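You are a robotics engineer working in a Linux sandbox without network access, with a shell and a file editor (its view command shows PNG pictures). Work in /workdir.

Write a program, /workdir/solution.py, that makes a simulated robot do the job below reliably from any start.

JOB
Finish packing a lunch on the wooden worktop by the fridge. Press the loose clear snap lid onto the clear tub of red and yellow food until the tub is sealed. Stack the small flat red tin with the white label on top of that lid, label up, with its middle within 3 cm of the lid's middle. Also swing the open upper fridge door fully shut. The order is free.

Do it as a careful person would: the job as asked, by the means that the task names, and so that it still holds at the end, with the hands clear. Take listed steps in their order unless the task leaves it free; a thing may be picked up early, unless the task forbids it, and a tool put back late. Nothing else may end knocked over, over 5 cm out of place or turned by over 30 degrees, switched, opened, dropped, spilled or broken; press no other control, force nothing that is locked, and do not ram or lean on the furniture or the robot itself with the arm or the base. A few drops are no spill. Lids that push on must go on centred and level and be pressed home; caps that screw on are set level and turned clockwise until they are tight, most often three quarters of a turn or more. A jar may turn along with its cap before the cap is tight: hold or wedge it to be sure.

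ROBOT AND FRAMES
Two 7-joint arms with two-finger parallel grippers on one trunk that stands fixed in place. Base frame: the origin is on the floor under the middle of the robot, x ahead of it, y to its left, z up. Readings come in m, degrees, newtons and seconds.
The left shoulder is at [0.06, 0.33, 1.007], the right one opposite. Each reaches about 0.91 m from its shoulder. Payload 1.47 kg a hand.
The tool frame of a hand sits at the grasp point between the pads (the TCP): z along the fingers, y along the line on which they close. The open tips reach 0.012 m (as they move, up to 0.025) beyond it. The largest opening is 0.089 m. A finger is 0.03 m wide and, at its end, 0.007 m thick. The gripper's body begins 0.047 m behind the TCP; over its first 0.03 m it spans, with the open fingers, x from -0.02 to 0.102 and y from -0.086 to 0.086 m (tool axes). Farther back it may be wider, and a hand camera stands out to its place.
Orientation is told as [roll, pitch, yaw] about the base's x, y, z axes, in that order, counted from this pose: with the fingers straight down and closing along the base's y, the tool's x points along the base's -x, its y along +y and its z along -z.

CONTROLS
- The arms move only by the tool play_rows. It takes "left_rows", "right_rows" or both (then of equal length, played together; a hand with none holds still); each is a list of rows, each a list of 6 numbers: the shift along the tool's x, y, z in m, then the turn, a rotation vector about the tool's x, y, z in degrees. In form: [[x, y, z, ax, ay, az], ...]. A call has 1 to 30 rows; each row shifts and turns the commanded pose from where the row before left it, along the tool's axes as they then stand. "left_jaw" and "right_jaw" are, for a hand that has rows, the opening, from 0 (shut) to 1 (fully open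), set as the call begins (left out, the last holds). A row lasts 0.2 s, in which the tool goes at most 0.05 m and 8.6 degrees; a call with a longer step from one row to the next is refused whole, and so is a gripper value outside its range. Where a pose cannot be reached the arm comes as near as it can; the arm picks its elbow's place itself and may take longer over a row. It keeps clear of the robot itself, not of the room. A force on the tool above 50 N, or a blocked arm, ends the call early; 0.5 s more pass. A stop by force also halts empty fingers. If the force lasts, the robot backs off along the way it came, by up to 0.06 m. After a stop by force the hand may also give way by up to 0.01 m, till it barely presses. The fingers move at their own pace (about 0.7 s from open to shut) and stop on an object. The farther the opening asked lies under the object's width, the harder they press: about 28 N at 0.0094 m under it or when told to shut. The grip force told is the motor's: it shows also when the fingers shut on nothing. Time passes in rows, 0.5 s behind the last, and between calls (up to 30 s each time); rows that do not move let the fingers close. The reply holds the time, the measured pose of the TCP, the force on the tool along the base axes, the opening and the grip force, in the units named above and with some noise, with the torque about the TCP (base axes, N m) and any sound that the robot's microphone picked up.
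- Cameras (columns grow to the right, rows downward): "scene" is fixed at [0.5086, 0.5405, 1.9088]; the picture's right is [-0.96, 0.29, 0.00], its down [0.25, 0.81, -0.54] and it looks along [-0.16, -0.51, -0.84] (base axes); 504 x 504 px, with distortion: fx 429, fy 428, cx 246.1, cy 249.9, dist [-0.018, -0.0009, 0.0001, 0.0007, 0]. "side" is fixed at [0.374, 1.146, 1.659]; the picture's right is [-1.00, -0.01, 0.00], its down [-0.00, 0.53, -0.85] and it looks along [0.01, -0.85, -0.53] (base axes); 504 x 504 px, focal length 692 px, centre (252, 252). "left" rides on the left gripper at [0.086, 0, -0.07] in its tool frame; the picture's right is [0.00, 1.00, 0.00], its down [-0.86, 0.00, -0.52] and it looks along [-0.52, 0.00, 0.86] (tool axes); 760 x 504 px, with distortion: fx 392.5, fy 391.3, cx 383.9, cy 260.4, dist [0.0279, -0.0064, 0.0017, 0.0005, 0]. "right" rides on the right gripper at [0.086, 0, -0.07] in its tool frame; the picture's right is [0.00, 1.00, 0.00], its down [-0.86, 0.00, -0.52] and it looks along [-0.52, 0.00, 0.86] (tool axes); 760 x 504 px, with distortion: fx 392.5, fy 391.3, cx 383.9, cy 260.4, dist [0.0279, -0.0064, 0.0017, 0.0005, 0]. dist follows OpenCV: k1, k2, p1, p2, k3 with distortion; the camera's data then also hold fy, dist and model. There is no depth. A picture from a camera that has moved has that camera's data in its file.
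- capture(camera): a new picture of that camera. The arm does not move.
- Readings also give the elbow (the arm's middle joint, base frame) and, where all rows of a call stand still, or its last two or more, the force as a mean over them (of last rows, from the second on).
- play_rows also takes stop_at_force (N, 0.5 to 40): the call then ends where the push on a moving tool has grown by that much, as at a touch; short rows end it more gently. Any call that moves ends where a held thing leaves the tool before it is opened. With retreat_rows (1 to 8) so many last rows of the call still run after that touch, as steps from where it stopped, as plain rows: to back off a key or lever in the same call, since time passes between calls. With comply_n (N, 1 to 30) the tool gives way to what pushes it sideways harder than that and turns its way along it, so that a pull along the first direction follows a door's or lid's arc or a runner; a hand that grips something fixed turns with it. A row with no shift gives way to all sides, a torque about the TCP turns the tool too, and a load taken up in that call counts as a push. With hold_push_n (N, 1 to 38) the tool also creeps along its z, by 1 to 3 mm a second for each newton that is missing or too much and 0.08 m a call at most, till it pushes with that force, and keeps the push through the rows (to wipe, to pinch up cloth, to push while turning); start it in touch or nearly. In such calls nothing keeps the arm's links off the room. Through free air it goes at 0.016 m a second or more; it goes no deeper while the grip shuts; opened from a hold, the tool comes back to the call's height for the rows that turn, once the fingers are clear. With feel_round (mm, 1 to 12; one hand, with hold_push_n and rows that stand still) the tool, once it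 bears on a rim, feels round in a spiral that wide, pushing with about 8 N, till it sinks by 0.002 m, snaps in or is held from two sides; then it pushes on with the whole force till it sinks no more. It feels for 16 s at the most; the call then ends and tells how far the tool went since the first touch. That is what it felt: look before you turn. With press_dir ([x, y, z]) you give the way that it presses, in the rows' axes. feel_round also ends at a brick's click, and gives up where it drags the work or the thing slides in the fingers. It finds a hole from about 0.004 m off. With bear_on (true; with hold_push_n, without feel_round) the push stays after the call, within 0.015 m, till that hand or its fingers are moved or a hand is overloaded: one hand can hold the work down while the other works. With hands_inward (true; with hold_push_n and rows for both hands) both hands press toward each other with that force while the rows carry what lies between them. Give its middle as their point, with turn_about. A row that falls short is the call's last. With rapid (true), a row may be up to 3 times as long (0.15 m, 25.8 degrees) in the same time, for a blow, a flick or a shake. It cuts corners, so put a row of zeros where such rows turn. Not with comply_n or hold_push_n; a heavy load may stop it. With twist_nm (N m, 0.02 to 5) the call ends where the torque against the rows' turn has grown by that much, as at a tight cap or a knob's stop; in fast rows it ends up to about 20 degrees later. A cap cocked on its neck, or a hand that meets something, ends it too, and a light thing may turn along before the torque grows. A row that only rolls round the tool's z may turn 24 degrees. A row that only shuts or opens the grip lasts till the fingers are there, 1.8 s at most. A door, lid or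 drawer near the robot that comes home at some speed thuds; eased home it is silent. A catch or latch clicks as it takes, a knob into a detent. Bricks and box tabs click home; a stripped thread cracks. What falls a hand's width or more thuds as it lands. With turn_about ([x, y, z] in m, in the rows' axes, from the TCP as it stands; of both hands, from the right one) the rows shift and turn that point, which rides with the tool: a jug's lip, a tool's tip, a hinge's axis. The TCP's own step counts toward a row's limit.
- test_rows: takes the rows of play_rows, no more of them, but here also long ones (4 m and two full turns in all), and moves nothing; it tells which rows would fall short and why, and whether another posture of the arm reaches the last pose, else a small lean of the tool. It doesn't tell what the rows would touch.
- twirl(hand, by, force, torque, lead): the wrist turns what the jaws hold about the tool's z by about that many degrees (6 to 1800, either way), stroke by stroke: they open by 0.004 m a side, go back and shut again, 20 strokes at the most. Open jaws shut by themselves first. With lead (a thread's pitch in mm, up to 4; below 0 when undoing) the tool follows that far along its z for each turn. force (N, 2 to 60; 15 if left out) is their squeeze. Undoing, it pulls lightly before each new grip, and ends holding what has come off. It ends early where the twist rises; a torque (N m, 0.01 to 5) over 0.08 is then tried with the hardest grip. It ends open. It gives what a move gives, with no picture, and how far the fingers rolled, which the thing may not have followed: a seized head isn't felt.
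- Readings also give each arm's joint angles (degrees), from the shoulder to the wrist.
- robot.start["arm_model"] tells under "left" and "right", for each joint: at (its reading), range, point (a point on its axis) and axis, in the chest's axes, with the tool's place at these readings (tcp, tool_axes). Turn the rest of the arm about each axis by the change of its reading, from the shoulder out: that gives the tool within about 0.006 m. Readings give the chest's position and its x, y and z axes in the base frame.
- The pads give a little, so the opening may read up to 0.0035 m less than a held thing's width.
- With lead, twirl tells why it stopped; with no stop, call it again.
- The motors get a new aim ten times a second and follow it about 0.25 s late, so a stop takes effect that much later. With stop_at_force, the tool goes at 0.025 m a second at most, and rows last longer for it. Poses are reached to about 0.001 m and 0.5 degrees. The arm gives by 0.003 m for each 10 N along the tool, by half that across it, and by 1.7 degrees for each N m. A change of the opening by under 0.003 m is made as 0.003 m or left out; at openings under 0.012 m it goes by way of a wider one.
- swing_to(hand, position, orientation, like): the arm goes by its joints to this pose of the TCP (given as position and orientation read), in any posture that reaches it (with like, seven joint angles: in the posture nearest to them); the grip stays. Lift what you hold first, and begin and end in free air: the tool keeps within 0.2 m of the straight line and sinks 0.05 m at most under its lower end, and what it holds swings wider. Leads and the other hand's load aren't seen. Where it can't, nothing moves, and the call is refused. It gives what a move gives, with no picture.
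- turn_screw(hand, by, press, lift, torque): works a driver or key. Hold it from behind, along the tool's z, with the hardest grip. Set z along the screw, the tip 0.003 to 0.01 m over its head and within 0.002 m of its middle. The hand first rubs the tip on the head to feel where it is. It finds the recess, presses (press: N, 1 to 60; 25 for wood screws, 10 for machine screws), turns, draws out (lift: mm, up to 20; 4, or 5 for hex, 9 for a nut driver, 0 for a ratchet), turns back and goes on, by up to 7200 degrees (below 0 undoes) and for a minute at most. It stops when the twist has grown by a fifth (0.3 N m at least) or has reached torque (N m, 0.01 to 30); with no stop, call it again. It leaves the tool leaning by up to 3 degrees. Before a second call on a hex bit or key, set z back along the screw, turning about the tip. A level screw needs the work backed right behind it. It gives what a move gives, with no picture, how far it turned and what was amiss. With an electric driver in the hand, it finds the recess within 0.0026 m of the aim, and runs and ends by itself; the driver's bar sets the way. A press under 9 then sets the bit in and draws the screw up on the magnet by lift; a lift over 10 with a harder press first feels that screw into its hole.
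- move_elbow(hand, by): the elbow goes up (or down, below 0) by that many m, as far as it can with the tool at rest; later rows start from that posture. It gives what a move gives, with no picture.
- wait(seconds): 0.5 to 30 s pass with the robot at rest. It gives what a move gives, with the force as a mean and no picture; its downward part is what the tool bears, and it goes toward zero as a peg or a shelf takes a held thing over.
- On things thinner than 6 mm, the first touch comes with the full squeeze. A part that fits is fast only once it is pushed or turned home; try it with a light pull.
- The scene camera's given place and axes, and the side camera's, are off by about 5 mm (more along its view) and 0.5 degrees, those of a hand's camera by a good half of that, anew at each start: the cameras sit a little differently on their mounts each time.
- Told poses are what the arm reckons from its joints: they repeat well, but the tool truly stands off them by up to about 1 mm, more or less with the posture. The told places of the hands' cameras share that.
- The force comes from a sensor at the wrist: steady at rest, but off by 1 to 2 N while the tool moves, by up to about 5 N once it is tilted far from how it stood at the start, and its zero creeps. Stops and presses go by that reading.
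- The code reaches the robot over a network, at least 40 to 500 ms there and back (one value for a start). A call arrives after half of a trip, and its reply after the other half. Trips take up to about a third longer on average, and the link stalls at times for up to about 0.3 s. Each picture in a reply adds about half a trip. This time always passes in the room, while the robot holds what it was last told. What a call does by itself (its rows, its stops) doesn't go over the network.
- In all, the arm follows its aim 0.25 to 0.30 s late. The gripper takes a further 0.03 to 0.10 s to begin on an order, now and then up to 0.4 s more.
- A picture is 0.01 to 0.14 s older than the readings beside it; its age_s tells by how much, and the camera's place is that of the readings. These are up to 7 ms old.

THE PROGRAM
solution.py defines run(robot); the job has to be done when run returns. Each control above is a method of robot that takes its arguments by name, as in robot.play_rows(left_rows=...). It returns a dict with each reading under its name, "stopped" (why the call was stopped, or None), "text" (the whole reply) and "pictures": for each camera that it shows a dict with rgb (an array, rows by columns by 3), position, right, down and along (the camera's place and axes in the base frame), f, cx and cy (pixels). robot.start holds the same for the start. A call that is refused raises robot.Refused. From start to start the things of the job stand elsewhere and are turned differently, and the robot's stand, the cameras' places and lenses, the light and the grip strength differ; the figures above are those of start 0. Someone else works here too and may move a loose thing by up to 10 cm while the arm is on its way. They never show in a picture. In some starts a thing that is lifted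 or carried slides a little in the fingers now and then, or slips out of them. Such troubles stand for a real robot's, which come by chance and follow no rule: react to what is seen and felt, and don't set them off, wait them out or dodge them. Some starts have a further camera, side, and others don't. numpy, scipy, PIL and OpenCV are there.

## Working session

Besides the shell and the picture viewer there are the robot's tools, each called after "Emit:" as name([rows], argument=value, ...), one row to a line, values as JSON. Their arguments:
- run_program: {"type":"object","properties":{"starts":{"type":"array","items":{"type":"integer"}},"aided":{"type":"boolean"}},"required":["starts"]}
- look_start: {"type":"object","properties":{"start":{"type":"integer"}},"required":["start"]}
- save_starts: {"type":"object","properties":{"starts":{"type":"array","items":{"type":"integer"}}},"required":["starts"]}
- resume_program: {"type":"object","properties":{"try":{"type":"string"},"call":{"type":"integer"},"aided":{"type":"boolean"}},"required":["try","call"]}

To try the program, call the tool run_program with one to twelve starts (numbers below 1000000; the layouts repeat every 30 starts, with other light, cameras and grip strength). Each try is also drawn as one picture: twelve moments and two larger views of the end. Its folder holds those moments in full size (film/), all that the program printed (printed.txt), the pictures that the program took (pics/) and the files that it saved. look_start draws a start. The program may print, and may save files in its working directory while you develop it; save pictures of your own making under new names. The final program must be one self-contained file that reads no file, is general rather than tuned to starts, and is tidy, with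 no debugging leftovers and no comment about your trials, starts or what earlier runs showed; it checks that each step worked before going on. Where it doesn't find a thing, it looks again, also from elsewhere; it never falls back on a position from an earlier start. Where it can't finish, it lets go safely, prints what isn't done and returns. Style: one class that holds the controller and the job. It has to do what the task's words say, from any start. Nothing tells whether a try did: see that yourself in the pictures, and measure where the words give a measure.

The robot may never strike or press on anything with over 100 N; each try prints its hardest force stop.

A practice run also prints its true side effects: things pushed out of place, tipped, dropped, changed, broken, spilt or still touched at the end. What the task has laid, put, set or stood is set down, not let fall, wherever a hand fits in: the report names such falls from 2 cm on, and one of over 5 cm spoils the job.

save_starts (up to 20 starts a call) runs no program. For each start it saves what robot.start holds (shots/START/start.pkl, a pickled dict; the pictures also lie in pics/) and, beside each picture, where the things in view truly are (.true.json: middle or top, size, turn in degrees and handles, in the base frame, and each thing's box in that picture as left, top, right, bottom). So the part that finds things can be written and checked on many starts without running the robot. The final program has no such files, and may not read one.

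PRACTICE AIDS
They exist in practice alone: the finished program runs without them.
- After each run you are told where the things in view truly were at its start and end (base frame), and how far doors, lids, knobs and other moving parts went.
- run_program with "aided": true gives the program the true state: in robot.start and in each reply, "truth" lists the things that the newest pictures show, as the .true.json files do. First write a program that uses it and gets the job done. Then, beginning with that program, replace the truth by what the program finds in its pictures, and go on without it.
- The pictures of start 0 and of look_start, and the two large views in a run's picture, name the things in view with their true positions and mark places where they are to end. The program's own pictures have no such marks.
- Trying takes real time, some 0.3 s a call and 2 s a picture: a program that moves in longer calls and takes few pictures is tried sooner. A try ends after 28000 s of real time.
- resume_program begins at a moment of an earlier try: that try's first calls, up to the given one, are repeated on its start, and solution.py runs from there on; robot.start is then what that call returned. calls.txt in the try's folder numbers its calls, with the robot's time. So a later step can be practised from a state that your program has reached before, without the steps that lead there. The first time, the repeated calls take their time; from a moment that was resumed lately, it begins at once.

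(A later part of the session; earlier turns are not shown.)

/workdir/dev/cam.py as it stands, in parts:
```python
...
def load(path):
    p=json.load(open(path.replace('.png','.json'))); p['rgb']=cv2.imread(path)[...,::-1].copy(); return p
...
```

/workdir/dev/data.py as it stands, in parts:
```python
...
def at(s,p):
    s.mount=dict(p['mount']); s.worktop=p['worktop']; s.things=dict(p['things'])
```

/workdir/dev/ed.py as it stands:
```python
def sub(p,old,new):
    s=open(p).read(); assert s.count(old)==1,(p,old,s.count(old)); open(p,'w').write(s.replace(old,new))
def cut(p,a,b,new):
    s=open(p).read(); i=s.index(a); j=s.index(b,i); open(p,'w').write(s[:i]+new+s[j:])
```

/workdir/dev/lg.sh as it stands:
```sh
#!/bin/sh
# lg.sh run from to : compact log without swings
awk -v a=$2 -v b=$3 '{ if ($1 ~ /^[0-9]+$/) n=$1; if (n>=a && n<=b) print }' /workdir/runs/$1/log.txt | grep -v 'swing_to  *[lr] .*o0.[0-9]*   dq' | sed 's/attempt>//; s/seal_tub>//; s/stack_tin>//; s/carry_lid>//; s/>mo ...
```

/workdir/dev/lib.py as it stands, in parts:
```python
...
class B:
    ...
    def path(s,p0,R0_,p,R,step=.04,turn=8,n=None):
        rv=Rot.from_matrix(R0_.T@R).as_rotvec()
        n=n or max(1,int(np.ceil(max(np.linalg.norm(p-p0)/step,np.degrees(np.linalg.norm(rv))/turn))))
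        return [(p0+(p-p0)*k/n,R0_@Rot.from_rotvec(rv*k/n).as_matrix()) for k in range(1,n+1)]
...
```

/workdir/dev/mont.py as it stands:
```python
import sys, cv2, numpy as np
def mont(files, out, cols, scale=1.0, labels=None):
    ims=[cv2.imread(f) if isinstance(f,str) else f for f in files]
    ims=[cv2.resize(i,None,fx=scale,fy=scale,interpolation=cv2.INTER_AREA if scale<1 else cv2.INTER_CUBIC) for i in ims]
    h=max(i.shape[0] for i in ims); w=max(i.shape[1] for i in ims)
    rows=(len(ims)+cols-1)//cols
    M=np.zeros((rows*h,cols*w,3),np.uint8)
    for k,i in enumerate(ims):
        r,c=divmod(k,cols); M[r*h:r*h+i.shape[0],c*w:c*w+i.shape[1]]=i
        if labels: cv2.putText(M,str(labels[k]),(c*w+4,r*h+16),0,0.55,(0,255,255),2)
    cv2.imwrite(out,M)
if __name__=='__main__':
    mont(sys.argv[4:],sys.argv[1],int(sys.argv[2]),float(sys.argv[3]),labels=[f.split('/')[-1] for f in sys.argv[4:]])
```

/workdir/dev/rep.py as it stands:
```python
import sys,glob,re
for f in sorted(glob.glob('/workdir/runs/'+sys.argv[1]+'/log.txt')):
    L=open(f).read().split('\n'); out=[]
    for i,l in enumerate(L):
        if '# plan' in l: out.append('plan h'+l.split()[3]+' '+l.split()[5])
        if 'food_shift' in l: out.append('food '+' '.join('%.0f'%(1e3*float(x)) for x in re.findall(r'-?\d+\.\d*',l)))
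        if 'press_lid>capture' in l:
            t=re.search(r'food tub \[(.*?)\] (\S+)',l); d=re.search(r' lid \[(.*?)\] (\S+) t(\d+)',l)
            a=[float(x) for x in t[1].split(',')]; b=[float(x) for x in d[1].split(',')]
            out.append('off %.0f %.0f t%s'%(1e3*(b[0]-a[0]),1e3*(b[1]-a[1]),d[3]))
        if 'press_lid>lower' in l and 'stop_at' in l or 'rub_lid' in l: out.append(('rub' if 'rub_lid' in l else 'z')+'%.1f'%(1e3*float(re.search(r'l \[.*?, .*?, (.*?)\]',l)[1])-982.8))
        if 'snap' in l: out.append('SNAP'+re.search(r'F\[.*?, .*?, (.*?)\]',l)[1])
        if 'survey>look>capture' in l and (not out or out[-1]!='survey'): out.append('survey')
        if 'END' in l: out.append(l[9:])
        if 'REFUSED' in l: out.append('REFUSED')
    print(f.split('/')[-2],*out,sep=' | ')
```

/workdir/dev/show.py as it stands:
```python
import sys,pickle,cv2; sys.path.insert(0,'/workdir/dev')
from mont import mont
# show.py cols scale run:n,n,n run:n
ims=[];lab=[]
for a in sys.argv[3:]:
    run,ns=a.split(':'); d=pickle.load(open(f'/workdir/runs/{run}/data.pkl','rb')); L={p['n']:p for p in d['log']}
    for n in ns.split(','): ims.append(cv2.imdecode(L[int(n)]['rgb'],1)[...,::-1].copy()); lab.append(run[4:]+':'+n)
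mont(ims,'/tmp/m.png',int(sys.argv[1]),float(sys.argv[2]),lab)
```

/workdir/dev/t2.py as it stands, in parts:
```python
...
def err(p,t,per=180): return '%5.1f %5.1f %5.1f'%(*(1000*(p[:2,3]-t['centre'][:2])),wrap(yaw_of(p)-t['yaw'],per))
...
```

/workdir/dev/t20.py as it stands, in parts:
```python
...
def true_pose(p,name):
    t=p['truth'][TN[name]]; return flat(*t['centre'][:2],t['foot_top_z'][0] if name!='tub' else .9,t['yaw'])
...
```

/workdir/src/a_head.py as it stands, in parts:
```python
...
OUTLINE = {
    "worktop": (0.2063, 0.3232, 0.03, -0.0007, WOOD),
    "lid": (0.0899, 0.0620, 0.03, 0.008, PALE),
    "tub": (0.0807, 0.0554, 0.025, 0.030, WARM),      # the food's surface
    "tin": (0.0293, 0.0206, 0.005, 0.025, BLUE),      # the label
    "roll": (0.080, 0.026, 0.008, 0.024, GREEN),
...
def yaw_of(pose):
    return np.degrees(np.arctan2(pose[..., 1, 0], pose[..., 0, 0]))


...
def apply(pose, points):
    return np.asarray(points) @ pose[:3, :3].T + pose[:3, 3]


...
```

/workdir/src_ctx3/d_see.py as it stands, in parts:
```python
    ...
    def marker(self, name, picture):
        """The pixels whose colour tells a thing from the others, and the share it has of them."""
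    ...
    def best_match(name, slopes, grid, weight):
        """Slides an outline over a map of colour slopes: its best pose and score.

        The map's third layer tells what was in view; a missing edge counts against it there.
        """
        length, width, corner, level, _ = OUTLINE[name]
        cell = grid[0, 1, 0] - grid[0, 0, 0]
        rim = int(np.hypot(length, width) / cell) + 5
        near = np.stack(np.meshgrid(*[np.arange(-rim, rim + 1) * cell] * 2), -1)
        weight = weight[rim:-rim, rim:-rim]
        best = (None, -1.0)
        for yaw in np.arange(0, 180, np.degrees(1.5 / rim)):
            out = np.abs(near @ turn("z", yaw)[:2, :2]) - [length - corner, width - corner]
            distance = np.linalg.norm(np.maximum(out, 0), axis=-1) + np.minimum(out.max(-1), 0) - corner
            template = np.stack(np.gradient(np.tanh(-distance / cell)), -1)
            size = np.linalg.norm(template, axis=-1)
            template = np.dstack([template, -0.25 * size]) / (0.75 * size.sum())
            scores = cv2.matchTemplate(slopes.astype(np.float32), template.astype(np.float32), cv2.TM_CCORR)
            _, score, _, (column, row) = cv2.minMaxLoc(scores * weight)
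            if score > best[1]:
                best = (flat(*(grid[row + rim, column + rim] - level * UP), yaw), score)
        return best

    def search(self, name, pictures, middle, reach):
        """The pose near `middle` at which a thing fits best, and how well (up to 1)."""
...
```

```bash
cd /workdir; python dev/rep.py '038*'; for r in 140 147; do n=$(grep -m1 'take_tin>capture' runs/038_start$r/log.txt | cut -d' ' -f1); dev/lg.sh 038_start$r $n $((n+12)) 200; done;  n=$(grep -m1 'release_tin>lower' runs/038_start149/log.txt | cut -d' ' -f1); dev/lg.sh 038_start149 $n $((n+45)) 200
```

```text
038_start139 | survey | plan h0.09 45>53 | plan h0.09 46>53 | z-0.5 | rub-0.4 | SNAP25.2 | 728 s
038_start140 | survey | plan h0.062 135>127 | z-0.4 | rub-0.5 | SNAP27.5 | survey | 698 s
038_start141 | survey | plan h0.09 45>45 | z2.7 | rub2.5 | rub0.2 | SNAP19.3 | 467 s
038_start142 | survey | plan h0.062 135>39 | z2.6 | rub1.6 | rub-0.4 | SNAP18.9 | 500 s
038_start143 | survey | plan h0.09 45>-9 | z-0.4 | rub-0.6 | SNAP34.1 | 508 s
038_start144 | survey | plan h0.09 45>80 | z-0.4 | rub-0.1 | SNAP34.2 | 495 s
038_start145 | survey | plan h0.09 45>45 | z2.3 | rub0.9 | rub-0.2 | SNAP19.4 | 554 s
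038_start146 | survey | plan h0.09 45>44 | z-0.6 | rub-0.8 | SNAP18.9 | 473 s
038_start147 | survey | plan h0.09 45>76 | z-0.5 | rub-0.6 | SNAP23.0 | survey | 640 s
038_start148 | survey | plan h0.09 45>73 | z-0.2 | rub-0.3 | SNAP29.1 | 454 s
038_start149 | survey | plan h0.09 45>-15 | z-0.4 | rub-0.5 | SNAP25.1 | survey | 1009 s
104 take_tin left tub [0.543,0.167,0.927] 37.0 t0 tin [0.678,0.035,0.913] -138.0 t0 lid [0.543,0.167,0.952] 38.0 t0 [0.947,0.957]
   # search tin [0.6764 0.0366 0.9   ] 40.8 score 0.68
105 t212 take_tin  l [0.6733,0.0335,0.9666] F[-0.2,-0.1,0.2] o0.0581   
106 t214 take_tin {'stop_at_force': 5} l [0.6734,0.0336,0.9308] F[0.1,0.1,0.1] o0.0581   
107 t217 take_tin  l [0.6734,0.0335,0.9313] F[0.3,-0.3,1.0] o0.0460   
108 t219 carry_tin>bring_tin_over  l [0.6735,0.0332,0.9951] F[0.1,0.0,-0.1] o0.0341 STOP 5 (left hand): the held thing left the tool; the commanded pose is now the measured one  
109 t221 release_tin>set_jaw  l [0.6737,0.0331,0.9947] F[-0.1,-0.1,0.2] o0.0581   
110 t223 release_tin  l [0.6731,0.0335,1.055] F[-0.1,0.1,0.4] o0.0581   
112 t227 survey>look>set_jaw  l [0.673,0.0334,1.0552] F[-0.2,0.1,0.1] o0.0000   
115 survey>look left tub [0.543,0.167,0.927] 37.0 t0 tin [0.687,0.049,0.913] -160.0 t0 lid [0.543,0.167,0.952] 38.0 t0 [0.947,0.957]
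101 take_tin left tub [0.495,0.118,0.927] -104.0 t0 tin [0.622,0.019,0.913] -127.0 t0 lid [0.495,0.118,0.952] 76.0 t0 [0.947,0.957]
   # search tin [0.6212 0.0216 0.9   ] 53.7 score 0.64
102 t190 take_tin  l [0.6208,0.0203,0.9624] F[0.0,0.1,0.1] o0.0581   
103 t193 take_tin {'stop_at_force': 5} l [0.6208,0.0208,0.9264] F[-0.2,0.3,-0.1] o0.0581   
104 t195 take_tin  l [0.6208,0.0207,0.9267] F[-0.2,-0.2,0.4] o0.0459   
105 t197 carry_tin>bring_tin_over  l [0.6216,0.0211,1.0112] F[0.1,0.5,0.0] o0.0340 STOP 7 (left hand): the held thing left the tool; the commanded pose is now the measured one  
106 t199 release_tin>set_jaw  l [0.6215,0.021,1.0114] F[0.2,0.1,0.1] o0.0581   
107 t201 release_tin  l [0.6218,0.0208,1.0709] F[0.1,0.4,0.0] o0.0581   
109 t204 survey>look>set_jaw  l [0.6218,0.0209,1.071] F[0.3,0.5,0.1] o0.0000   
111 survey>look left tub [0.495,0.118,0.927] -104.0 t0 tin [0.611,0.022,0.913] -139.0 t0 lid [0.495,0.118,0.952] 76.0 t0 [0.947,0.957]
113 survey>look left tub [0.495,0.118,0.927] -104.0 t0 tin [0.611,0.022,0.913] -139.0 t0 lid [0.495,0.118,0.952] 76.0 t0 [0.947,0.957]
127 t234 release_tin>lower {'stop_at_force': 3} l [0.4745,0.1838,0.984] F[-0.3,0.1,0.9] o0.0460 STOP 9 (left hand)
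128 t236 release_tin>set_jaw  l [0.4745,0.1838,0.984] F[-0.2,0.3,0.8] o0.0580   
129 t238 release_tin  l [0.4741,0.1839,1.0445] F[-0.1,0.3,0.4] o0.0580   
131 t241 measure>look>set_jaw  l [0.4741,0.1838,1.0442] F[-0.1,0.2,0.4] o0.0000   
135 measure>look left tub [0.476,0.186,0.927] 165.0 t0 tin [0.475,0.184,0.97] 177.0 t0 [0.957,0.983] lid [0.476,0.186,0.952] -15.0 t0 [0.947,0.957]
138 measure>look left tub [0.476,0.186,0.927] 165.0 t0 tin [0.475,0.184,0.97] 177.0 t0 [0.957,0.983] lid [0.476,0.186,0.952] -15.0 t0 [0.947,0.957]
140 measure>look left tub [0.476,0.186,0.927] 165.0 t0 tin [0.475,0.184,0.97] 177.0 t0 [0.957,0.983] lid [0.476,0.186,0.952] -15.0 t0 [0.947,0.957]
143 measure>look left tub [0.476,0.186,0.927] 165.0 t0 tin [0.475,0.184,0.97] 177.0 t0 [0.957,0.983] lid [0.476,0.186,0.952] -15.0 t0 [0.947,0.957]
   # search tin [0.3657 0.0779 0.9582] 88.1 score 0.10
148 survey>look left tub [0.476,0.186,0.927] 165.0 t0 tin [0.475,0.184,0.97] 177.0 t0 [0.957,0.983] lid [0.476,0.186,0.952] -15.0 t0 [0.947,0.957]
150 survey>look left tub [0.476,0.186,0.927] 165.0 t0 tin [0.475,0.184,0.97] 177.0 t0 [0.957,0.983] lid [0.476,0.186,0.952] -15.0 t0 [0.947,0.957]
153 survey>look left tub [0.476,0.186,0.927] 165.0 t0 tin [0.475,0.184,0.97] 177.0 t0 [0.957,0.983] lid [0.476,0.186,0.952] -15.0 t0 [0.947,0.957]
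   # search worktop [0.5166 0.2978 0.9   ] 44.2 score 0.30
   # search lid [ 0.4506 -0.0142  0.9   ] 111.1 score 0.12
   # search tub [0.8646 0.2078 0.9   ] 41.8 score 0.21
   # search tin [0.5126 0.6338 0.9   ] 40.8 score 0.13
   # search roll [0.6726 0.3638 0.9   ] 135.4 score 0.85
   # search caddy [0.7926 0.2138 0.9   ] 44.2 score 0.48
   # search lid [0.4746 0.1808 0.9244] 165.6 score 0.36
   # search lid [0.4658 0.1838 0.9175] 163.2 score 0.25
   # search lid [0.4726 0.1787 0.9162] 163.9 score 0.24
   # search lid [0.4746 0.1779 0.9162] 165.8 score 0.30
   # search lid [0.4767 0.1787 0.9162] 164.9 score 0.28
   # search lid [0.4776 0.1808 0.9162] -14.7 score 0.27
   # search lid [0.4746 0.185  0.9162] -16.1 score 0.21
   # search lid [0.4746 0.1867 0.9168] -14.2 score 0.18
   # search lid [0.4663 0.1849 0.9175] -15.1 score 0.19
   # search lid [0.4692 0.1838 0.9329] 162.0 score 0.32
   # search lid [0.4706 0.181  0.9317] 162.3 score 0.37
   # search lid [0.4746 0.1781 0.9317] 166.7 score 0.42
   # search lid [0.4787 0.181  0.9317] 168.8 score 0.40
   # search lid [0.4801 0.1838 0.9329] -15.7 score 0.34
   # search lid [0.4745 0.1849 0.9317] -19.7 score 0.21
   # search lid [0.4746 0.189  0.9342] -11.4 score 0.24
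   # search lid [0.4729 0.1868 0.9329] -13.4 score 0.29
   # search lid [0.4795 0.1808 0.9406] 159.9 score 0.25
   # search lid [0.4725 0.1829 0.9441] 159.6 score 0.18
   # search lid [0.4716 0.1808 0.9441] 169.9 score 0.23
   # search lid [0.4746 0.1808 0.9441] 169.8 score 0.21
   # search lid [0.4552 0.1898 0.93  ] -15.1 score 0.20
   # search lid [0.4691 0.1795 0.9406] -16.7 score 0.10
   # search lid [0.4746 0.1857 0.9476] -8.4 score 0.11
   # search lid [0.4789 0.185  0.9441] -12.5 score 0.19
   # search lid [0.4746 0.1838 0.9488] 165.6 score 0.80
   # search tin [0.4736 0.1848 0.9582] 176.2 score 0.22
   # refine lid [0.4745 0.1842 0.9488] 165.2 c1.00 tin [0.4745 0.1847 0.9582] 177.1 c0.89 worktop [0.5155 0.2977 0.9   ] 44.9 c0.80
154 survey>find_things>align_scene scene tub [0.476,0.186,0.927] 165.0 t0 tin [0.475,0.184,0.97] 177.0 t0 [0.957,0.983] lid [0.476,0.186,0.952] -15.0 t0 [0.947,0.957]
   # search worktop [0.5095 0.2977 0.9   ] 45.5 score 0.42
   # refine lid [0.4746 0.1842 0.9488] 165.2 c1.00 tin [0.4744 0.1848 0.9582] 177.2 c1.00 worktop [0.5155 0.2976 0.9   ] 44.9 c0.81
156 measure>look left tub [0.476,0.186,0.927] 165.0 t0 tin [0.475,0.184,0.97] 177.0 t0 [0.957,0.983] lid [0.476,0.186,0.952] -15.0 t0 [0.947,0.957]
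159 measure>look left tub [0.476,0.186,0.927] 165.0 t0 tin [0.475,0.184,0.97] 177.0 t0 [0.957,0.983] lid [0.476,0.186,0.952] -15.0 t0 [0.947,0.957]
161 measure>look left tub [0.476,0.186,0.927] 165.0 t0 tin [0.475,0.184,0.97] 177.0 t0 [0.957,0.983] lid [0.476,0.186,0.952] -15.0 t0 [0.947,0.957]
164 measure>look left tub [0.476,0.186,0.927] 165.0 t0 tin [0.475,0.184,0.97] 177.0 t0 [0.957,0.983] lid [0.476,0.186,0.952] -15.0 t0 [0.947,0.957]
   # search lid [0.4745 0.1842 0.9488] 165.6 score 0.75
   # search tin [0.3675 0.0777 0.9582] 90.2 score 0.09
169 survey>look left tub [0.476,0.186,0.927] 165.0 t0 tin [0.475,0.184,0.97] 177.0 t0 [0.957,0.983] lid [0.476,0.186,0.952] -15.0 t0 [0.947,0.957]
171 survey>look left tub [0.476,0.186,0.927] 165.0 t0 tin [0.475,0.184,0.97] 177.0 t0 [0.957,0.983] lid [0.476,0.186,0.952] -15.0 t0 [0.947,0.957]
```

```bash
cd /workdir && python dev/show.py 2 0.9 038_start149:135,138 038_start148:$(grep 'measure>look>capture' runs/038_start148/log.txt | tail -4 | head -2 | cut -d' ' -f1 | tr '\n' ',' | sed 's/,$//'); grep -h "search tin" runs/03[58]*/log.txt | awk '{print $6, $NF}' | sed 's/\]//' | awk '$1>0.95{print $2}' | tr '\n' ' '
```

```text
0.56 0.22 0.58 0.50 0.43 0.57 0.28 -0.00 0.46 0.62 0.54 0.42 0.61 0.45 0.49 -0.00 0.50 0.50 0.10 0.22 0.09 0.32 0.09 0.23 0.10 0.27 0.09 
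```

View /tmp/m.png

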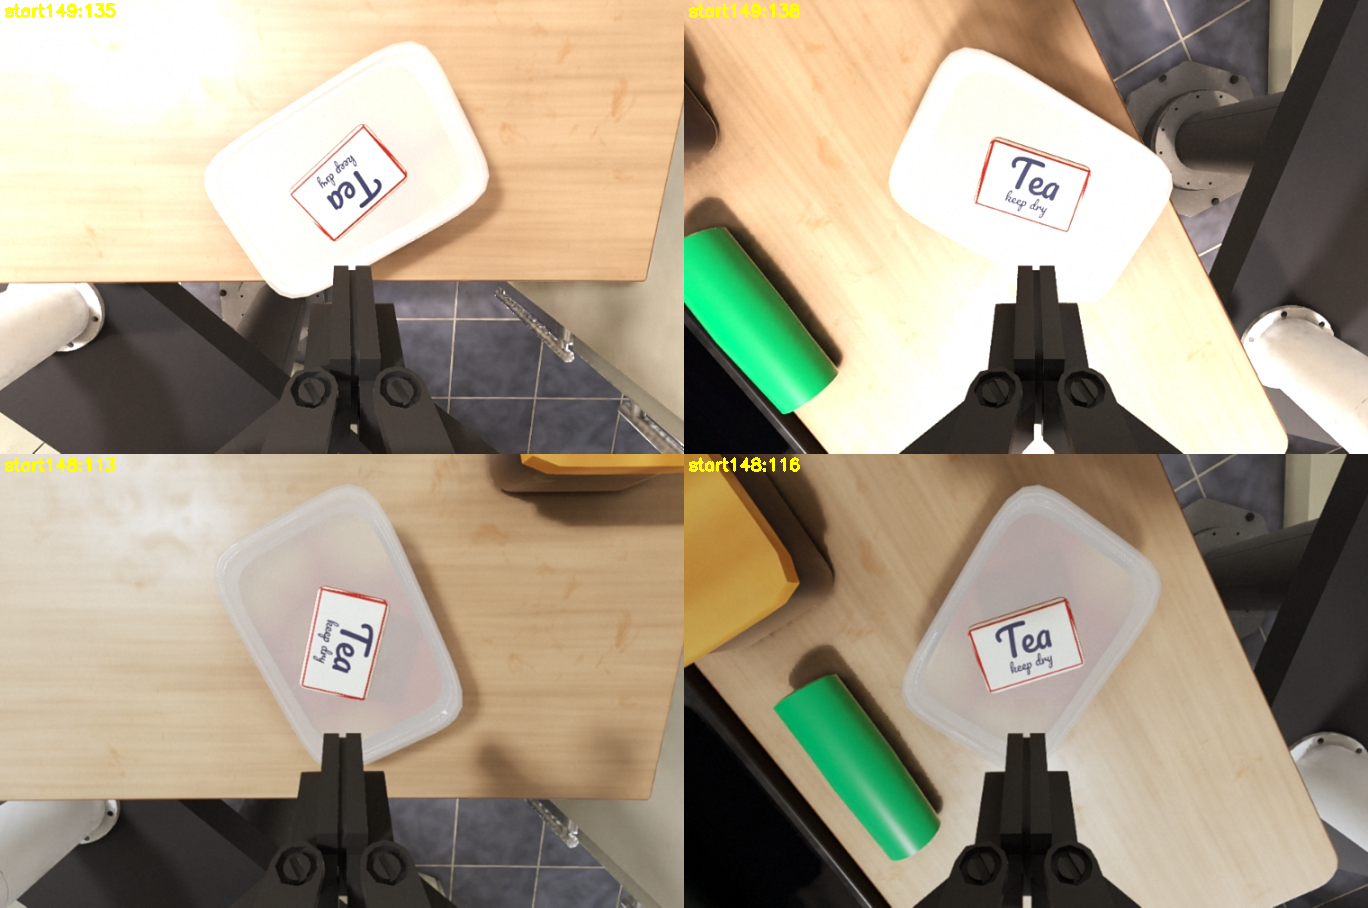

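```bash
cd /workdir && cat dev/t2.py | head -20 && sed -n 20,60p dev/t20.py && cat > dev/t31.py <<'E'
from t20 import *
s,pics=load(G,'038_start149',lambda p:p['n'] in (135,138))
at(s,pics[0]); ims=[]
was=true_pose(pics[0],'tin')
for tr in (0,0.3,1): 
    p,sc=s.search('tin',pics,was[:3,3],0.01,trust=tr); print(tr,p[:3,3],yaw_of(p),sc)
grid=apply(was,s.grid('tin',0.01,0.001))
for p in pics:
    m,_=s.marker('tin',p); im=p['rgb'].copy(); im[m]=(0,255,0); ims.append(cv2.resize(im[100:300,280:500],None,fx=3,fy=3,interpolation=0))
    print(p['wood'],np.exp(p['wood'])-10)
mont(ims,'/tmp/m.png',2,1,['']*2)
E
python dev/t31.py
```

```text
import sys,time; sys.path.insert(0,'dev')
from data import *
from cam import truth
G={}; exec(src(),G); globals().update({k:v for k,v in G.items() if k[0]!='_'})
np.set_printoptions(precision=3,suppress=True,linewidth=200)
TN={'lid':'lid','tub':'food tub','tin':'tea tin','roll':'bin bag roll','caddy':'caddy lid'}
def err(p,t,per=180): return '%5.1f %5.1f %5.1f'%(*(1000*(p[:2,3]-t['centre'][:2])),wrap(yaw_of(p)-t['yaw'],per))
if __name__=='__main__':
  for st in range(0,40,int(sys.argv[1])):
    class R: start=pickle.load(open(f'shots/{st}/start.pkl','rb'))
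    s=LunchPacker(R); T=truth(st); piv=T['fridge door']['pivot']; W=flat(piv[0],piv[1],.9,45)@shift(-HINGE[0],-HINGE[1])
    pics=[s.prepare(c,p) for c,p in R.start['pictures'].items() if c in sys.argv[2]]; t=time.time()
    p,sc=s.search_worktop(pics)
    d=np.linalg.inv(W)@p
    print(st,'%.2f'%sc,d[:2,3],'%.1f'%wrap(yaw_of(d),180))
        elif tag.endswith('press_lid>capture'): g=pics[k:k+1]; out.append(('press','lid',g))
        elif tag.endswith('take_tin>capture'): g=pics[k:k+1]; out.append(('take','tin',g))
        else: g=pics[k:k+2]; out.append(('over','lid',g))
        k+=len(g)
    return s,out
if __name__=='__main__':
  for f in sorted(glob.glob('runs/'+sys.argv[1]+'/data.pkl')):
    run=f.split('/')[1]; s,gs=groups(run); line=[]
    for kind,name,g in gs:
        if name not in sys.argv[2]: continue
        at(s,g[-1]); T=true_pose(g[-1],name)
        pose,sc=s.search(name,g,np.r_[T[:2,3],s.things[name][2,3]],0.12,trust=float(sys.argv[3]))
        e=np.linalg.norm(pose[:2,3]-T[:2,3])*1e3
        line.append('%s%s%s:%d %.2f%s'%(kind[0],name[0],'^' if T[2,3]>.92 else '',g[0]['n'],sc,'' if e<6 else '(ERR%.0f)'%e))
    print(run,*line,sep=' | ')
0 [0.475 0.184 0.957] 176.18452200272813 0.086453378200531
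0.3 [0.475 0.184 0.957] 176.18452200272813 0.086453378200531
1 [0.475 0.184 0.957] 176.18452200272813 0.086453378200531
[5.524 5.324 5.064] [240.568 195.268 148.216]
[5.361 5.096 4.806] [202.866 153.306 112.26 ]
```

View /tmp/m.png

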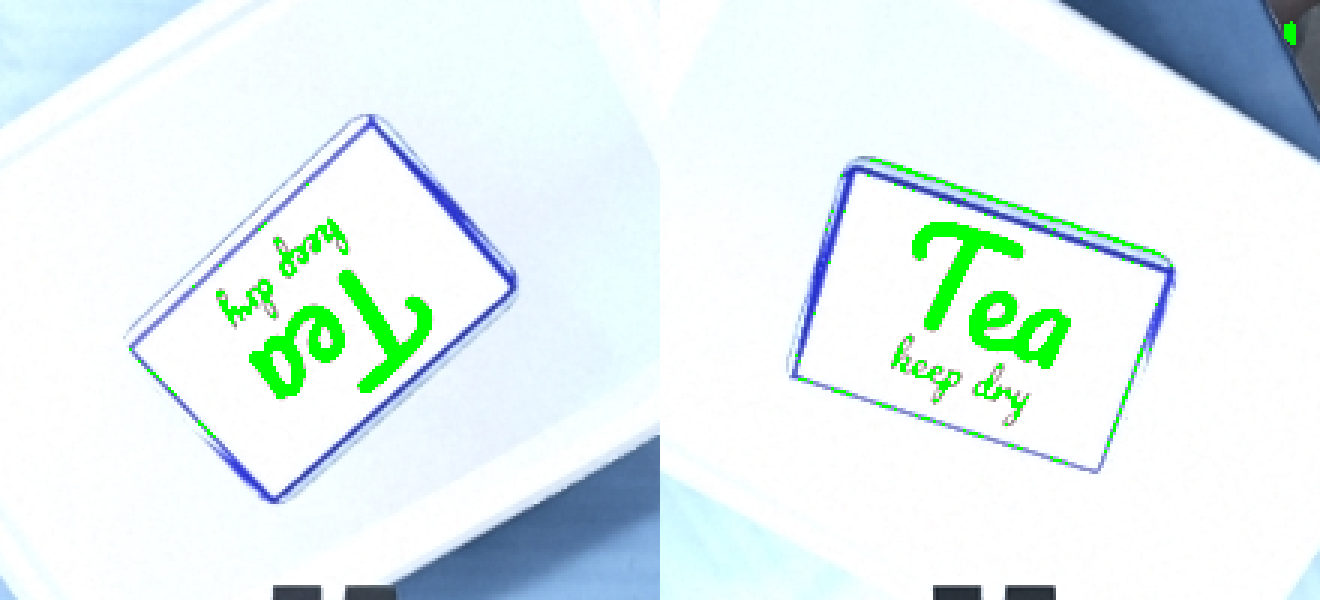

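```bash
cd /workdir && cat > dev/t32.py <<'E'
from t20 import *
O=OUTLINE['tin']
for f in sorted(sum([glob.glob('runs/'+a+'/data.pkl') for a in sys.argv[1:]],[])):
    run=f.split('/')[1]; s,pics=load(G,run,lambda p:p['camera']=='left' and ('survey' in p['tag'] or 'stack_tin' in p['tag']) and 'tea tin' in p['truth'])
    sv=[p for p in pics if 'survey' in p['tag']][:3]; ms=[p for p in pics if 'measure' in p['tag']]
    tk=[p for p in pics if 'take_tin' in p['tag']][:1]
    top=[p for p in ms if p['truth']['tea tin']['centre'][2]>.95][:2]
    line=[]
    for g in (sv,ms[2:4],tk,top):
        if not g: continue
        at(s,g[-1]); T=true_pose(g[-1],'tin'); o=[]
        for d in (0,0.0005,0.001,0.0015):
            OUTLINE['tin']=(O[0]-d,O[1]-d)+O[2:]
            pose,sc=s.search('tin',g,T[:3,3],0.012); o.append('%.2f'%sc)
        line.append(' '.join(o))
    print(run,*line,sep=' | ',flush=True)
E
python dev/t32.py '038*' '035*'
```

```text
035_start133 | 0.38 0.36 0.30 0.30 | 0.76 0.68 0.62 0.57 | 0.70 0.59 0.55 0.51 | 0.56 0.39 0.50 0.48
035_start134 | 0.74 0.69 0.59 0.45 | 0.70 0.59 0.55 0.56 | 0.45 0.44 0.49 0.48 | 0.23 0.41 0.48 0.48
035_start135 | 0.56 0.60 0.61 0.55 | 0.76 0.66 0.60 0.55 | 0.73 0.58 0.51 0.49 | 0.55 0.43 0.40 0.44
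035_start136 | 0.89 0.89 0.88 0.83 | 0.82 0.78 0.74 0.66 | 0.71 0.74 0.69 0.59 | 0.49 0.35 0.47 0.50
035_start137 | 0.62 0.63 0.57 0.46 | 0.73 0.62 0.60 0.54 | 0.69 0.61 0.58 0.52 | 0.41 0.29 0.45 0.48
035_start138 | 0.49 0.55 0.54 0.50 | 0.80 0.73 0.70 0.61 | 0.73 0.62 0.61 0.55 | 0.55 0.40 0.53 0.54
038_start139 | 0.76 0.70 0.63 0.52 | 0.74 0.72 0.67 0.61 | 0.75 0.71 0.63 0.55 | 0.28 0.34 0.31 0.27
038_start140 | 0.59 0.65 0.65 0.57 | 0.74 0.61 0.50 0.51 | 0.67 0.50 0.47 0.48 | 0.45 0.32 0.39 0.45
038_start141 | 0.53 0.56 0.61 0.61 | 0.75 0.69 0.53 0.55 | 0.69 0.55 0.50 0.49 | 0.59 0.47 0.46 0.49
038_start142 | 0.55 0.53 0.50 0.48 | 0.83 0.78 0.68 0.66 | 0.80 0.70 0.55 0.52 | 0.54 0.44 0.44 0.49
038_start143 | 0.64 0.53 0.58 0.59 | 0.67 0.56 0.56 0.57 | 0.62 0.46 0.50 0.48 | 0.42 0.32 0.46 0.50
038_start144 | 0.71 0.61 0.56 0.48 | 0.86 0.78 0.71 0.63 | 0.76 0.71 0.63 0.54 | 0.63 0.50 0.45 0.46
038_start145 | 0.77 0.73 0.64 0.59 | 0.80 0.71 0.68 0.64 | 0.70 0.58 0.53 0.51 | 0.42 0.35 0.44 0.50
038_start146 | 0.62 0.53 0.45 0.37 | 0.74 0.69 0.64 0.58 | 0.65 0.60 0.60 0.60 | 0.43 0.29 0.45 0.49
038_start147 | 0.67 0.63 0.57 0.53 | 0.76 0.71 0.66 0.62 | 0.63 0.53 0.55 0.50 | 0.50 0.34 0.46 0.48
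038_start148 | 0.49 0.51 0.53 0.50 | 0.73 0.67 0.62 0.58 | 0.70 0.53 0.54 0.51 | 0.50 0.34 0.44 0.47
038_start149 | 0.45 0.43 0.41 0.43 | 0.78 0.78 0.70 0.64 | 0.67 0.67 0.62 0.55 | 0.09 0.29 0.43 0.45
```

```bash
cd /workdir && python - <<'E'
import sys; sys.path.insert(0,'dev')
from ed import *
sub('src/d_see.py','''        cell = grid[0, 1, 0] - grid[0, 0, 0]
''','''        cell = grid[0, 1, 0] - grid[0, 0, 0]
        inset = 0.0012 * (name == "tin")    # its rim may show as a mere line, whose outer side must not count
''')
sub('src/d_see.py','[length - corner, width - corner]\n','[length - corner, width - corner] + inset\n')
E
cat > dev/t32.py <<'E'
from t20 import *
for f in sorted(sum([glob.glob('runs/'+a+'/data.pkl') for a in sys.argv[1:]],[])):
    run=f.split('/')[1]; s,pics=load(G,run,lambda p:p['camera']=='left' and ('survey' in p['tag'] or 'stack_tin' in p['tag']) and 'tea tin' in p['truth'])
    sv=[p for p in pics if 'survey' in p['tag']][:3]; ms=[p for p in pics if 'measure' in p['tag']]
    tk=[p for p in pics if 'take_tin' in p['tag']][:1]
    top=[p for p in ms if p['truth']['tea tin']['centre'][2]>.95][:2]
    line=[]
    for g in (sv,ms[2:4],tk,top):
        if not g: continue
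        at(s,g[-1]); T=true_pose(g[-1],'tin')
        pose,sc=s.search('tin',g,s.worktop[:3,3],0.36) if g is sv else s.search('tin',g,T[:3,3],0.12,trust=0.3)
        line.append('%.2f %s'%(sc,err(pose,g[-1]['truth']['tea tin'])))
    print(run,*line,sep=' | ',flush=True)
E
python dev/t32.py '038*' '035*' '029*'
```

```text
029_start127 | 0.66   0.0   3.0   0.5
029_start128 | 0.60   0.0   3.0  -1.1 | 0.75   0.0  -1.0  -1.1 | 0.64   2.0  -1.0  -1.1 | 0.54   0.0   0.0   0.0
029_start129 | 0.51  -2.0   4.0   0.3 | 0.74   1.0   0.0  -1.9 | 0.67   0.0   0.0  -1.9 | 0.50   2.0  -1.0  -0.9
029_start130 | 0.44  -1.0   0.0  -0.1 | 0.63   0.0   0.0  -0.1 | 0.62  -1.0   0.0  -0.1 | 0.44   0.0  -1.0  -0.1
029_start131 | 0.34   5.0  -3.0  -1.6 | 0.66   1.0   0.0  -1.6 | 0.61   1.0  -1.0  -1.6 | 0.50   1.0   1.0  -0.3
029_start132 | 0.60   3.0  -3.0  -0.2 | 0.59   0.0  -1.0  -0.2 | 0.49   0.0  -1.0  -0.2 | 0.44   0.0   0.0  -0.9
035_start133 | 0.28 -179.0 569.0  79.0 | 0.61   0.0   0.0  -0.5 | 0.53  -1.0   0.0  -0.5 | 0.50  -1.0   0.0   0.5
035_start134 | 0.53   1.0  -0.0  -1.0 | 0.55   0.0   2.0  -1.0 | 0.49   1.0  -2.0  -1.0 | 0.47   0.0   0.0  -1.0
035_start135 | 0.59   3.0  -1.0  -0.9 | 0.59   0.0  -1.0  -0.9 | 0.51   1.0   0.0  -0.9 | 0.43   1.0  -1.0  -0.9
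035_start136 | 0.87  -3.0   1.0  -0.2 | 0.71   0.0  -1.0  -0.2 | 0.65   0.0  -2.0  -0.2 | 0.50   0.0  -1.0  -0.2
035_start137 | 0.53  -1.0   2.0   0.6 | 0.58   1.0   0.0   0.6 | 0.54   1.0  -1.0   0.6 | 0.48   0.0   0.0  -0.4
035_start138 | 0.53   2.0   1.0  -0.4 | 0.68   2.0  -1.0  -0.4 | 0.59   1.0  -1.0  -0.4 | 0.54   1.0   0.0   0.6
038_start139 | 0.59   2.0   2.0  -1.5 | 0.66  -1.0   2.0   0.6 | 0.59   3.0   1.0   0.6 | 0.30   0.0   2.0  -0.5
038_start140 | 0.63   4.0  -1.0  -1.2 | 0.51   0.0   0.0  -1.2 | 0.49   0.0   0.0  -1.2 | 0.43   0.0   0.0  -0.7
038_start141 | 0.62   2.0   0.0  -0.3 | 0.53  -1.0  -1.0  -0.3 | 0.51   0.0   0.0  -0.3 | 0.50  -1.0  -1.0  -0.3
038_start142 | 0.49  -4.0   0.0  -1.0 | 0.67  -1.0   0.0  -1.0 | 0.53  -1.0   0.0  -1.0 | 0.46   0.0   0.0  -1.0
038_start143 | 0.60   0.0   2.0  -0.1 | 0.56   0.0   1.0  -0.1 | 0.49   1.0   0.0  -0.1 | 0.49   0.0   1.0  -1.2
038_start144 | 0.53   2.0  -1.0   0.6 | 0.68  -1.0   0.0  -1.5 | 0.61  -1.0   0.0  -1.5 | 0.47  -1.0   0.0  -0.5
038_start145 | 0.60  -1.0   2.0  -1.2 | 0.67  -1.0   0.0  -1.2 | 0.53  -1.0   0.0  -1.2 | 0.47  -1.0   1.0  -1.2
038_start146 | 0.43   3.0  -4.0  -0.4 | 0.63   0.0   0.0  -0.4 | 0.62   1.0   2.0  -0.4 | 0.50   1.0   1.0  -0.4
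038_start147 | 0.56  -2.0   2.0   0.7 | 0.65   1.0   1.0   0.7 | 0.54   1.0   1.0   0.7 | 0.49   1.0   1.0  -0.2
038_start148 | 0.52  -1.0   1.0   0.2 | 0.61   0.0   0.0   0.2 | 0.54  -1.0  -1.0   0.2 | 0.47  -1.0   0.0   0.2
038_start149 | 0.41  -1.0   1.0  -1.8 | 0.69  -1.0  -2.0   0.3 | 0.59   0.0  -2.0   0.3 | 0.45   0.0  -1.0  -0.8
```

```bash
cd /workdir && cat dev/t28.py; grep -v "swing_to" runs/034_start127/log.txt | cut -c1-200 | sed 's/attempt>//' | awk '/search lid/{n++; if(n%26>2 && n%26!=0) {printf "%s ", $NF; next}} {print}' | head -70
```

```text
from t20 import *
for run in sys.argv[1:]:
  s,pics=load(G,run,lambda p:'survey>look' in p['tag'])
  groups=[]
  for p in pics:
    if groups and p['n']-groups[-1][-1]['n']<12 and len(groups[-1])<4: groups[-1].append(p)
    else: groups.append([p])
  for g in groups[:5]:
    at(s,g[-1]); T=g[-1]['truth']['lid']; mid=s.worktop[:3,3]; out=[]
    for h in (0,0.025,0.0488):
        p,sc=s.search('lid',g,mid+h*UP,0.36,0.6*(h>0)); out.append('%s %.2f'%(p[:2,3],sc))
        if h==0.025: rough=p[:3,3]
    t0=time.time(); R=[]
    for tilt,side in itertools.product((12,24,36),range(0,360,45)):
        p,sc=s.search('lid',g,np.r_[rough[:2],.9+0.075*np.sin(np.radians(tilt))],0.03,0.6,turn('z',side)@turn('y',tilt)); R.append((sc,tilt,side,p[:3,3]))
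    R.sort(key=lambda r:-r[0])
    print(run,g[0]['n'],len(g),'true',T['centre'],T['tilt'],*out,'|',*['%.2f %d %d %s'%r for r in R[:2]],'%.0fs'%(time.time()-t0))
4 t130 survey>look>set_jaw>move play_rows  l [0.3989, 0.3743, 1.062] F[-0.2, -0.3, 0.1] o0.0000   
7 survey>look>capture left food tub [0.453, 0.199, 0.927] -53.0 t0 [0.9, 0.953] tea tin [0.602, 0.094, 0.913] -101.0 t0 [0.9, 0.926] lid [0.387, 0.277, 0.945] 82.0 t25 [0.895, 0.995]
9 survey>look>capture left food tub [0.453, 0.199, 0.927] -53.0 t0 [0.9, 0.953] tea tin [0.602, 0.094, 0.913] -101.0 t0 [0.9, 0.926] lid [0.387, 0.277, 0.945] 82.0 t25 [0.895, 0.995]
12 survey>look>capture left food tub [0.453, 0.199, 0.927] -53.0 t0 [0.9, 0.953] tea tin [0.602, 0.094, 0.913] -101.0 t0 [0.9, 0.926] lid [0.387, 0.277, 0.945] 82.0 t25 [0.895, 0.995]
   # search worktop [0.5157 0.2999 0.9   ] 45.5 score 0.53
   # search lid [0.8787 0.0869 0.9   ] 37.7 score 0.13
   # search tub [0.4527 0.2009 0.9   ] 127.8 score 0.61
   # search tin [0.6037 0.0949 0.9   ] 79.5 score 0.78
   # search roll [0.6297 0.3659 0.9   ] 135.4 score 0.89
   # search caddy [0.7527 0.2189 0.9   ] 44.2 score 0.68
   # search lid [0.8607 0.0989 0.9244] 37.7 score 0.17
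0.15 0.16 0.16 0.16 0.19 0.18 0.13 0.14 0.12 0.14 0.14 0.17 0.20 0.16 0.05 0.01 0.04 0.16 0.13 0.18 0.21 0.20 0.03    # search lid [0.855  0.0452 0.9194] 9.1 score -0.06
   # search lid [0.8337 0.1019 0.9488] 37.7 score 0.19
   # refine tub [0.4519 0.2003 0.9   ] 127.4 c0.77 tin [0.5988 0.0951 0.9   ] 78.8 c0.99 worktop [0.5156 0.3002 0.9   ] 45.0 c0.86
13 survey>find_things>align_scene>capture scene food tub [0.453, 0.199, 0.927] -53.0 t0 [0.9, 0.953] tea tin [0.602, 0.094, 0.913] -101.0 t0 [0.9, 0.926] lid [0.387, 0.277, 0.945] 82.0 t25 [0.
   # search worktop [0.5156 0.3002 0.9   ] 45.5 score 0.49
   # refine tub [0.4519 0.2003 0.9   ] 127.4 c0.76 tin [0.5988 0.0952 0.9   ] 78.7 c1.00 worktop [0.5156 0.3001 0.9   ] 45.0 c0.94
17 survey>look>capture left food tub [0.453, 0.199, 0.927] -53.0 t0 [0.9, 0.953] tea tin [0.602, 0.094, 0.913] -101.0 t0 [0.9, 0.926] lid [0.387, 0.277, 0.945] 82.0 t25 [0.895, 0.995]
21 survey>look>capture left food tub [0.453, 0.199, 0.927] -53.0 t0 [0.9, 0.953] tea tin [0.602, 0.094, 0.913] -101.0 t0 [0.9, 0.926] lid [0.387, 0.277, 0.945] 82.0 t25 [0.895, 0.995]
25 survey>look>capture left food tub [0.453, 0.199, 0.927] -53.0 t0 [0.9, 0.953] tea tin [0.602, 0.094, 0.913] -101.0 t0 [0.9, 0.926] lid [0.387, 0.277, 0.945] 82.0 t25 [0.895, 0.995]
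29 survey>look>capture left food tub [0.453, 0.199, 0.927] -53.0 t0 [0.9, 0.953] tea tin [0.602, 0.094, 0.913] -101.0 t0 [0.9, 0.926] lid [0.387, 0.277, 0.945] 82.0 t25 [0.895, 0.995]
   # search worktop [0.5156 0.3002 0.9   ] 44.2 score 0.59
   # search lid [0.3146 0.6422 0.9   ] 44.0 score 0.13
   # search tub [0.4526 0.2012 0.9   ] 127.8 score 0.55
   # search tin [0.6026 0.0942 0.9   ] 79.5 score 0.75
   # search roll [0.6326 0.3662 0.9   ] 135.4 score 0.88
   # search caddy [0.7526 0.2222 0.9   ] 140.0 score 0.42
0.24 0.14 0.23 0.20 0.19 0.24 0.13 0.10 0.08 0.10 0.15 0.32 0.47 0.34 0.17 0.07 0.17 0.14 0.24 0.26 0.31 0.16 0.12    # search lid [0.3866 0.2824 0.9529] 85.2 score 0.10
   # search lid [0.3772 0.2784 0.9547] 85.2 score 0.13
   # search lid [0.3866 0.2732 0.9488] 83.8 score 0.31
   # refine lid [0.3891 0.2757 0.9286] -97.8 c0.76 tub [0.452  0.2005 0.9   ] 127.3 c0.92 tin [0.5993 0.0956 0.9   ] 79.0 c1.00 worktop [0.5163 0.3    0.9   ] 45.2 c0.83
30 survey>find_things>align_scene>capture scene food tub [0.453, 0.199, 0.927] -53.0 t0 [0.9, 0.953] tea tin [0.602, 0.094, 0.913] -101.0 t0 [0.9, 0.926] lid [0.387, 0.277, 0.945] 82.0 t25 [0.
   # search worktop [0.5103 0.3    0.9   ] 45.5 score 0.47
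   # refine lid [0.389  0.2759 0.9285] -97.9 c0.75 tub [0.452  0.2005 0.9   ] 127.4 c0.92 tin [0.5993 0.0956 0.9   ] 79.0 c1.00 worktop [0.5164 0.2999 0.9   ] 45.2 c0.93
33 t215 seal_tub>put_lid_on>slide_lid>lower>move play_rows  l [0.364, 0.3005, 0.9772] F[-0.1, -0.6, 0.3] o0.0000   
34 t217 seal_tub>put_lid_on>slide_lid>lower>move play_rows {'stop_at_force': 3} l [0.3639, 0.3007, 0.9648] F[-0.7, -0.3, 0.8] o0.0000 stopped in row 5 (left hand): the force on the tool change
35 t224 seal_tub>put_lid_on>slide_lid>move play_rows {'hold_push_n': 3} l [0.3341, 0.35, 0.9421] F[-0.2, -0.5, 0.1] o0.0000   
36 t230 seal_tub>put_lid_on>slide_lid>move play_rows {'hold_push_n': 3} l [0.3057, 0.3975, 0.9244] F[1.0, -2.0, 3.1] o0.0000   
37 t232 seal_tub>put_lid_on>slide_lid>move play_rows  l [0.3062, 0.3976, 1.0028] F[-0.2, -0.4, 0.4] o0.0000   
41 seal_tub>put_lid_on>slide_lid>survey>look>capture left food tub [0.453, 0.199, 0.927] -53.0 t0 [0.9, 0.953] tea tin [0.602, 0.094, 0.913] -101.0 t0 [0.9, 0.926] lid [0.359, 0.283, 0.936] 72
43 seal_tub>put_lid_on>slide_lid>survey>look>capture left food tub [0.453, 0.199, 0.927] -53.0 t0 [0.9, 0.953] tea tin [0.602, 0.094, 0.913] -101.0 t0 [0.9, 0.926] lid [0.359, 0.283, 0.936] 72
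46 seal_tub>put_lid_on>slide_lid>survey>look>capture left food tub [0.453, 0.199, 0.927] -53.0 t0 [0.9, 0.953] tea tin [0.602, 0.094, 0.913] -101.0 t0 [0.9, 0.926] lid [0.359, 0.283, 0.936] 72
   # search worktop [0.5163 0.3    0.9   ] 45.5 score 0.52
0.32    # search tub [0.4533 0.201  0.9   ] 127.8 score 0.76
   # search tin [0.6033 0.095  0.9   ] 79.5 score 0.79
   # search roll [0.6303 0.366  0.9   ] 135.4 score 0.89
   # search caddy [0.7533 0.219  0.9   ] 44.2 score 0.68
0.33 0.25 0.34 0.42 0.53 0.39 0.27 0.22 0.24 0.16 0.14 0.20 0.69 0.41 0.18 0.17 0.21 0.14 0.12 0.09 0.13 0.09    # search lid [0.3769 0.2761 0.9511] 42.7 score 0.17
   # search lid [0.3543 0.2771 0.9406] 72.4 score 0.10
   # search lid [0.3573 0.282  0.9441] 71.4 score 0.21
0.22    # refine lid [0.3611 0.2825 0.9315] -105.9 c0.64 tub [0.4523 0.2002 0.9   ] 127.5 c0.94 tin [0.5995 0.0954 0.9   ] 79.1 c1.00 worktop [0.5157 0.3002 0.9   ] 45.2 c0.80
47 seal_tub>put_lid_on>slide_lid>survey>find_things>align_scene>capture scene food tub [0.453, 0.199, 0.927] -53.0 t0 [0.9, 0.953] tea tin [0.602, 0.094, 0.913] -101.0 t0 [0.9, 0.926] lid [0.3
   # search worktop [0.5157 0.3002 0.9   ] 45.5 score 0.48
   # refine lid [0.3618 0.2823 0.9318] -107.3 c0.90 tub [0.4523 0.2002 0.9   ] 127.4 c0.94 tin [0.5995 0.0954 0.9   ] 79.1 c1.00 worktop [0.5157 0.3002 0.9   ] 45.2 c0.87
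50 t271 seal_tub>put_lid_on>slide_lid>lower>move play_rows  l [0.3348, 0.3078, 0.9801] F[0.1, -0.7, 0.6] o0.0000   
51 t274 seal_tub>put_lid_on>slide_lid>lower>move play_rows {'stop_at_force': 3} l [0.3356, 0.3077, 0.9528] F[0.0, 0.0, 1.6] o0.0000 stopped in row 9 (left hand): the force on the tool changed 
52 t281 seal_tub>put_lid_on>slide_lid>move play_rows {'hold_push_n': 3} l [0.3102, 0.3617, 0.9295] F[0.0, -0.3, 0.5] o0.0000   
53 t285 seal_tub>put_lid_on>slide_lid>move play_rows {'hold_push_n': 3} l [0.298, 0.3883, 0.9242] F[-0.1, -2.3, 3.9] o0.0000   
54 t287 seal_tub>put_lid_on>slide_lid>move play_rows  l [0.2978, 0.3886, 1.0032] F[-0.1, -0.3, 0.4] o0.0000   
58 seal_tub>put_lid_on>slide_lid>survey>look>capture left food tub [0.453, 0.199, 0.927] -53.0 t0 [0.9, 0.953] tea tin [0.602, 0.094, 0.913] -101.0 t0 [0.9, 0.926] lid [0.355, 0.283, 0.934] 69
60 seal_tub>put_lid_on>slide_lid>survey>look>capture left food tub [0.453, 0.199, 0.927] -53.0 t0 [0.9, 0.953] tea tin [0.602, 0.094, 0.913] -101.0 t0 [0.9, 0.926] lid [0.355, 0.283, 0.934] 69
63 seal_tub>put_lid_on>slide_lid>survey>look>capture left food tub [0.453, 0.199, 0.927] -53.0 t0 [0.9, 0.953] tea tin [0.602, 0.094, 0.913] -101.0 t0 [0.9, 0.926] lid [0.355, 0.283, 0.934] 69
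   # search worktop [0.5157 0.3002 0.9   ] 45.5 score 0.52
0.27    # search tub [0.4527 0.2012 0.9   ] 127.8 score 0.79
   # search tin [0.6037 0.0952 0.9   ] 79.5 score 0.79
   # search roll [0.6297 0.3662 0.9   ] 135.4 score 0.88
   # search caddy [0.7527 0.2192 0.9   ] 44.2 score 0.66
0.32 0.26 0.32 0.36 0.41 0.34 0.23 0.22 0.23 0.14 0.13 0.17 0.61 0.41 0.18 0.15 0.17 0.14 0.09 0.06 0.18    # search lid [0.3541 0.2822 0.9335] -129.9 score 0.10
   # search lid [0.3798 0.2788 0.9511] 42.7 score 0.12
   # search lid [0.3477 0.2665 0.937 ] 77.5 score 0.08
```

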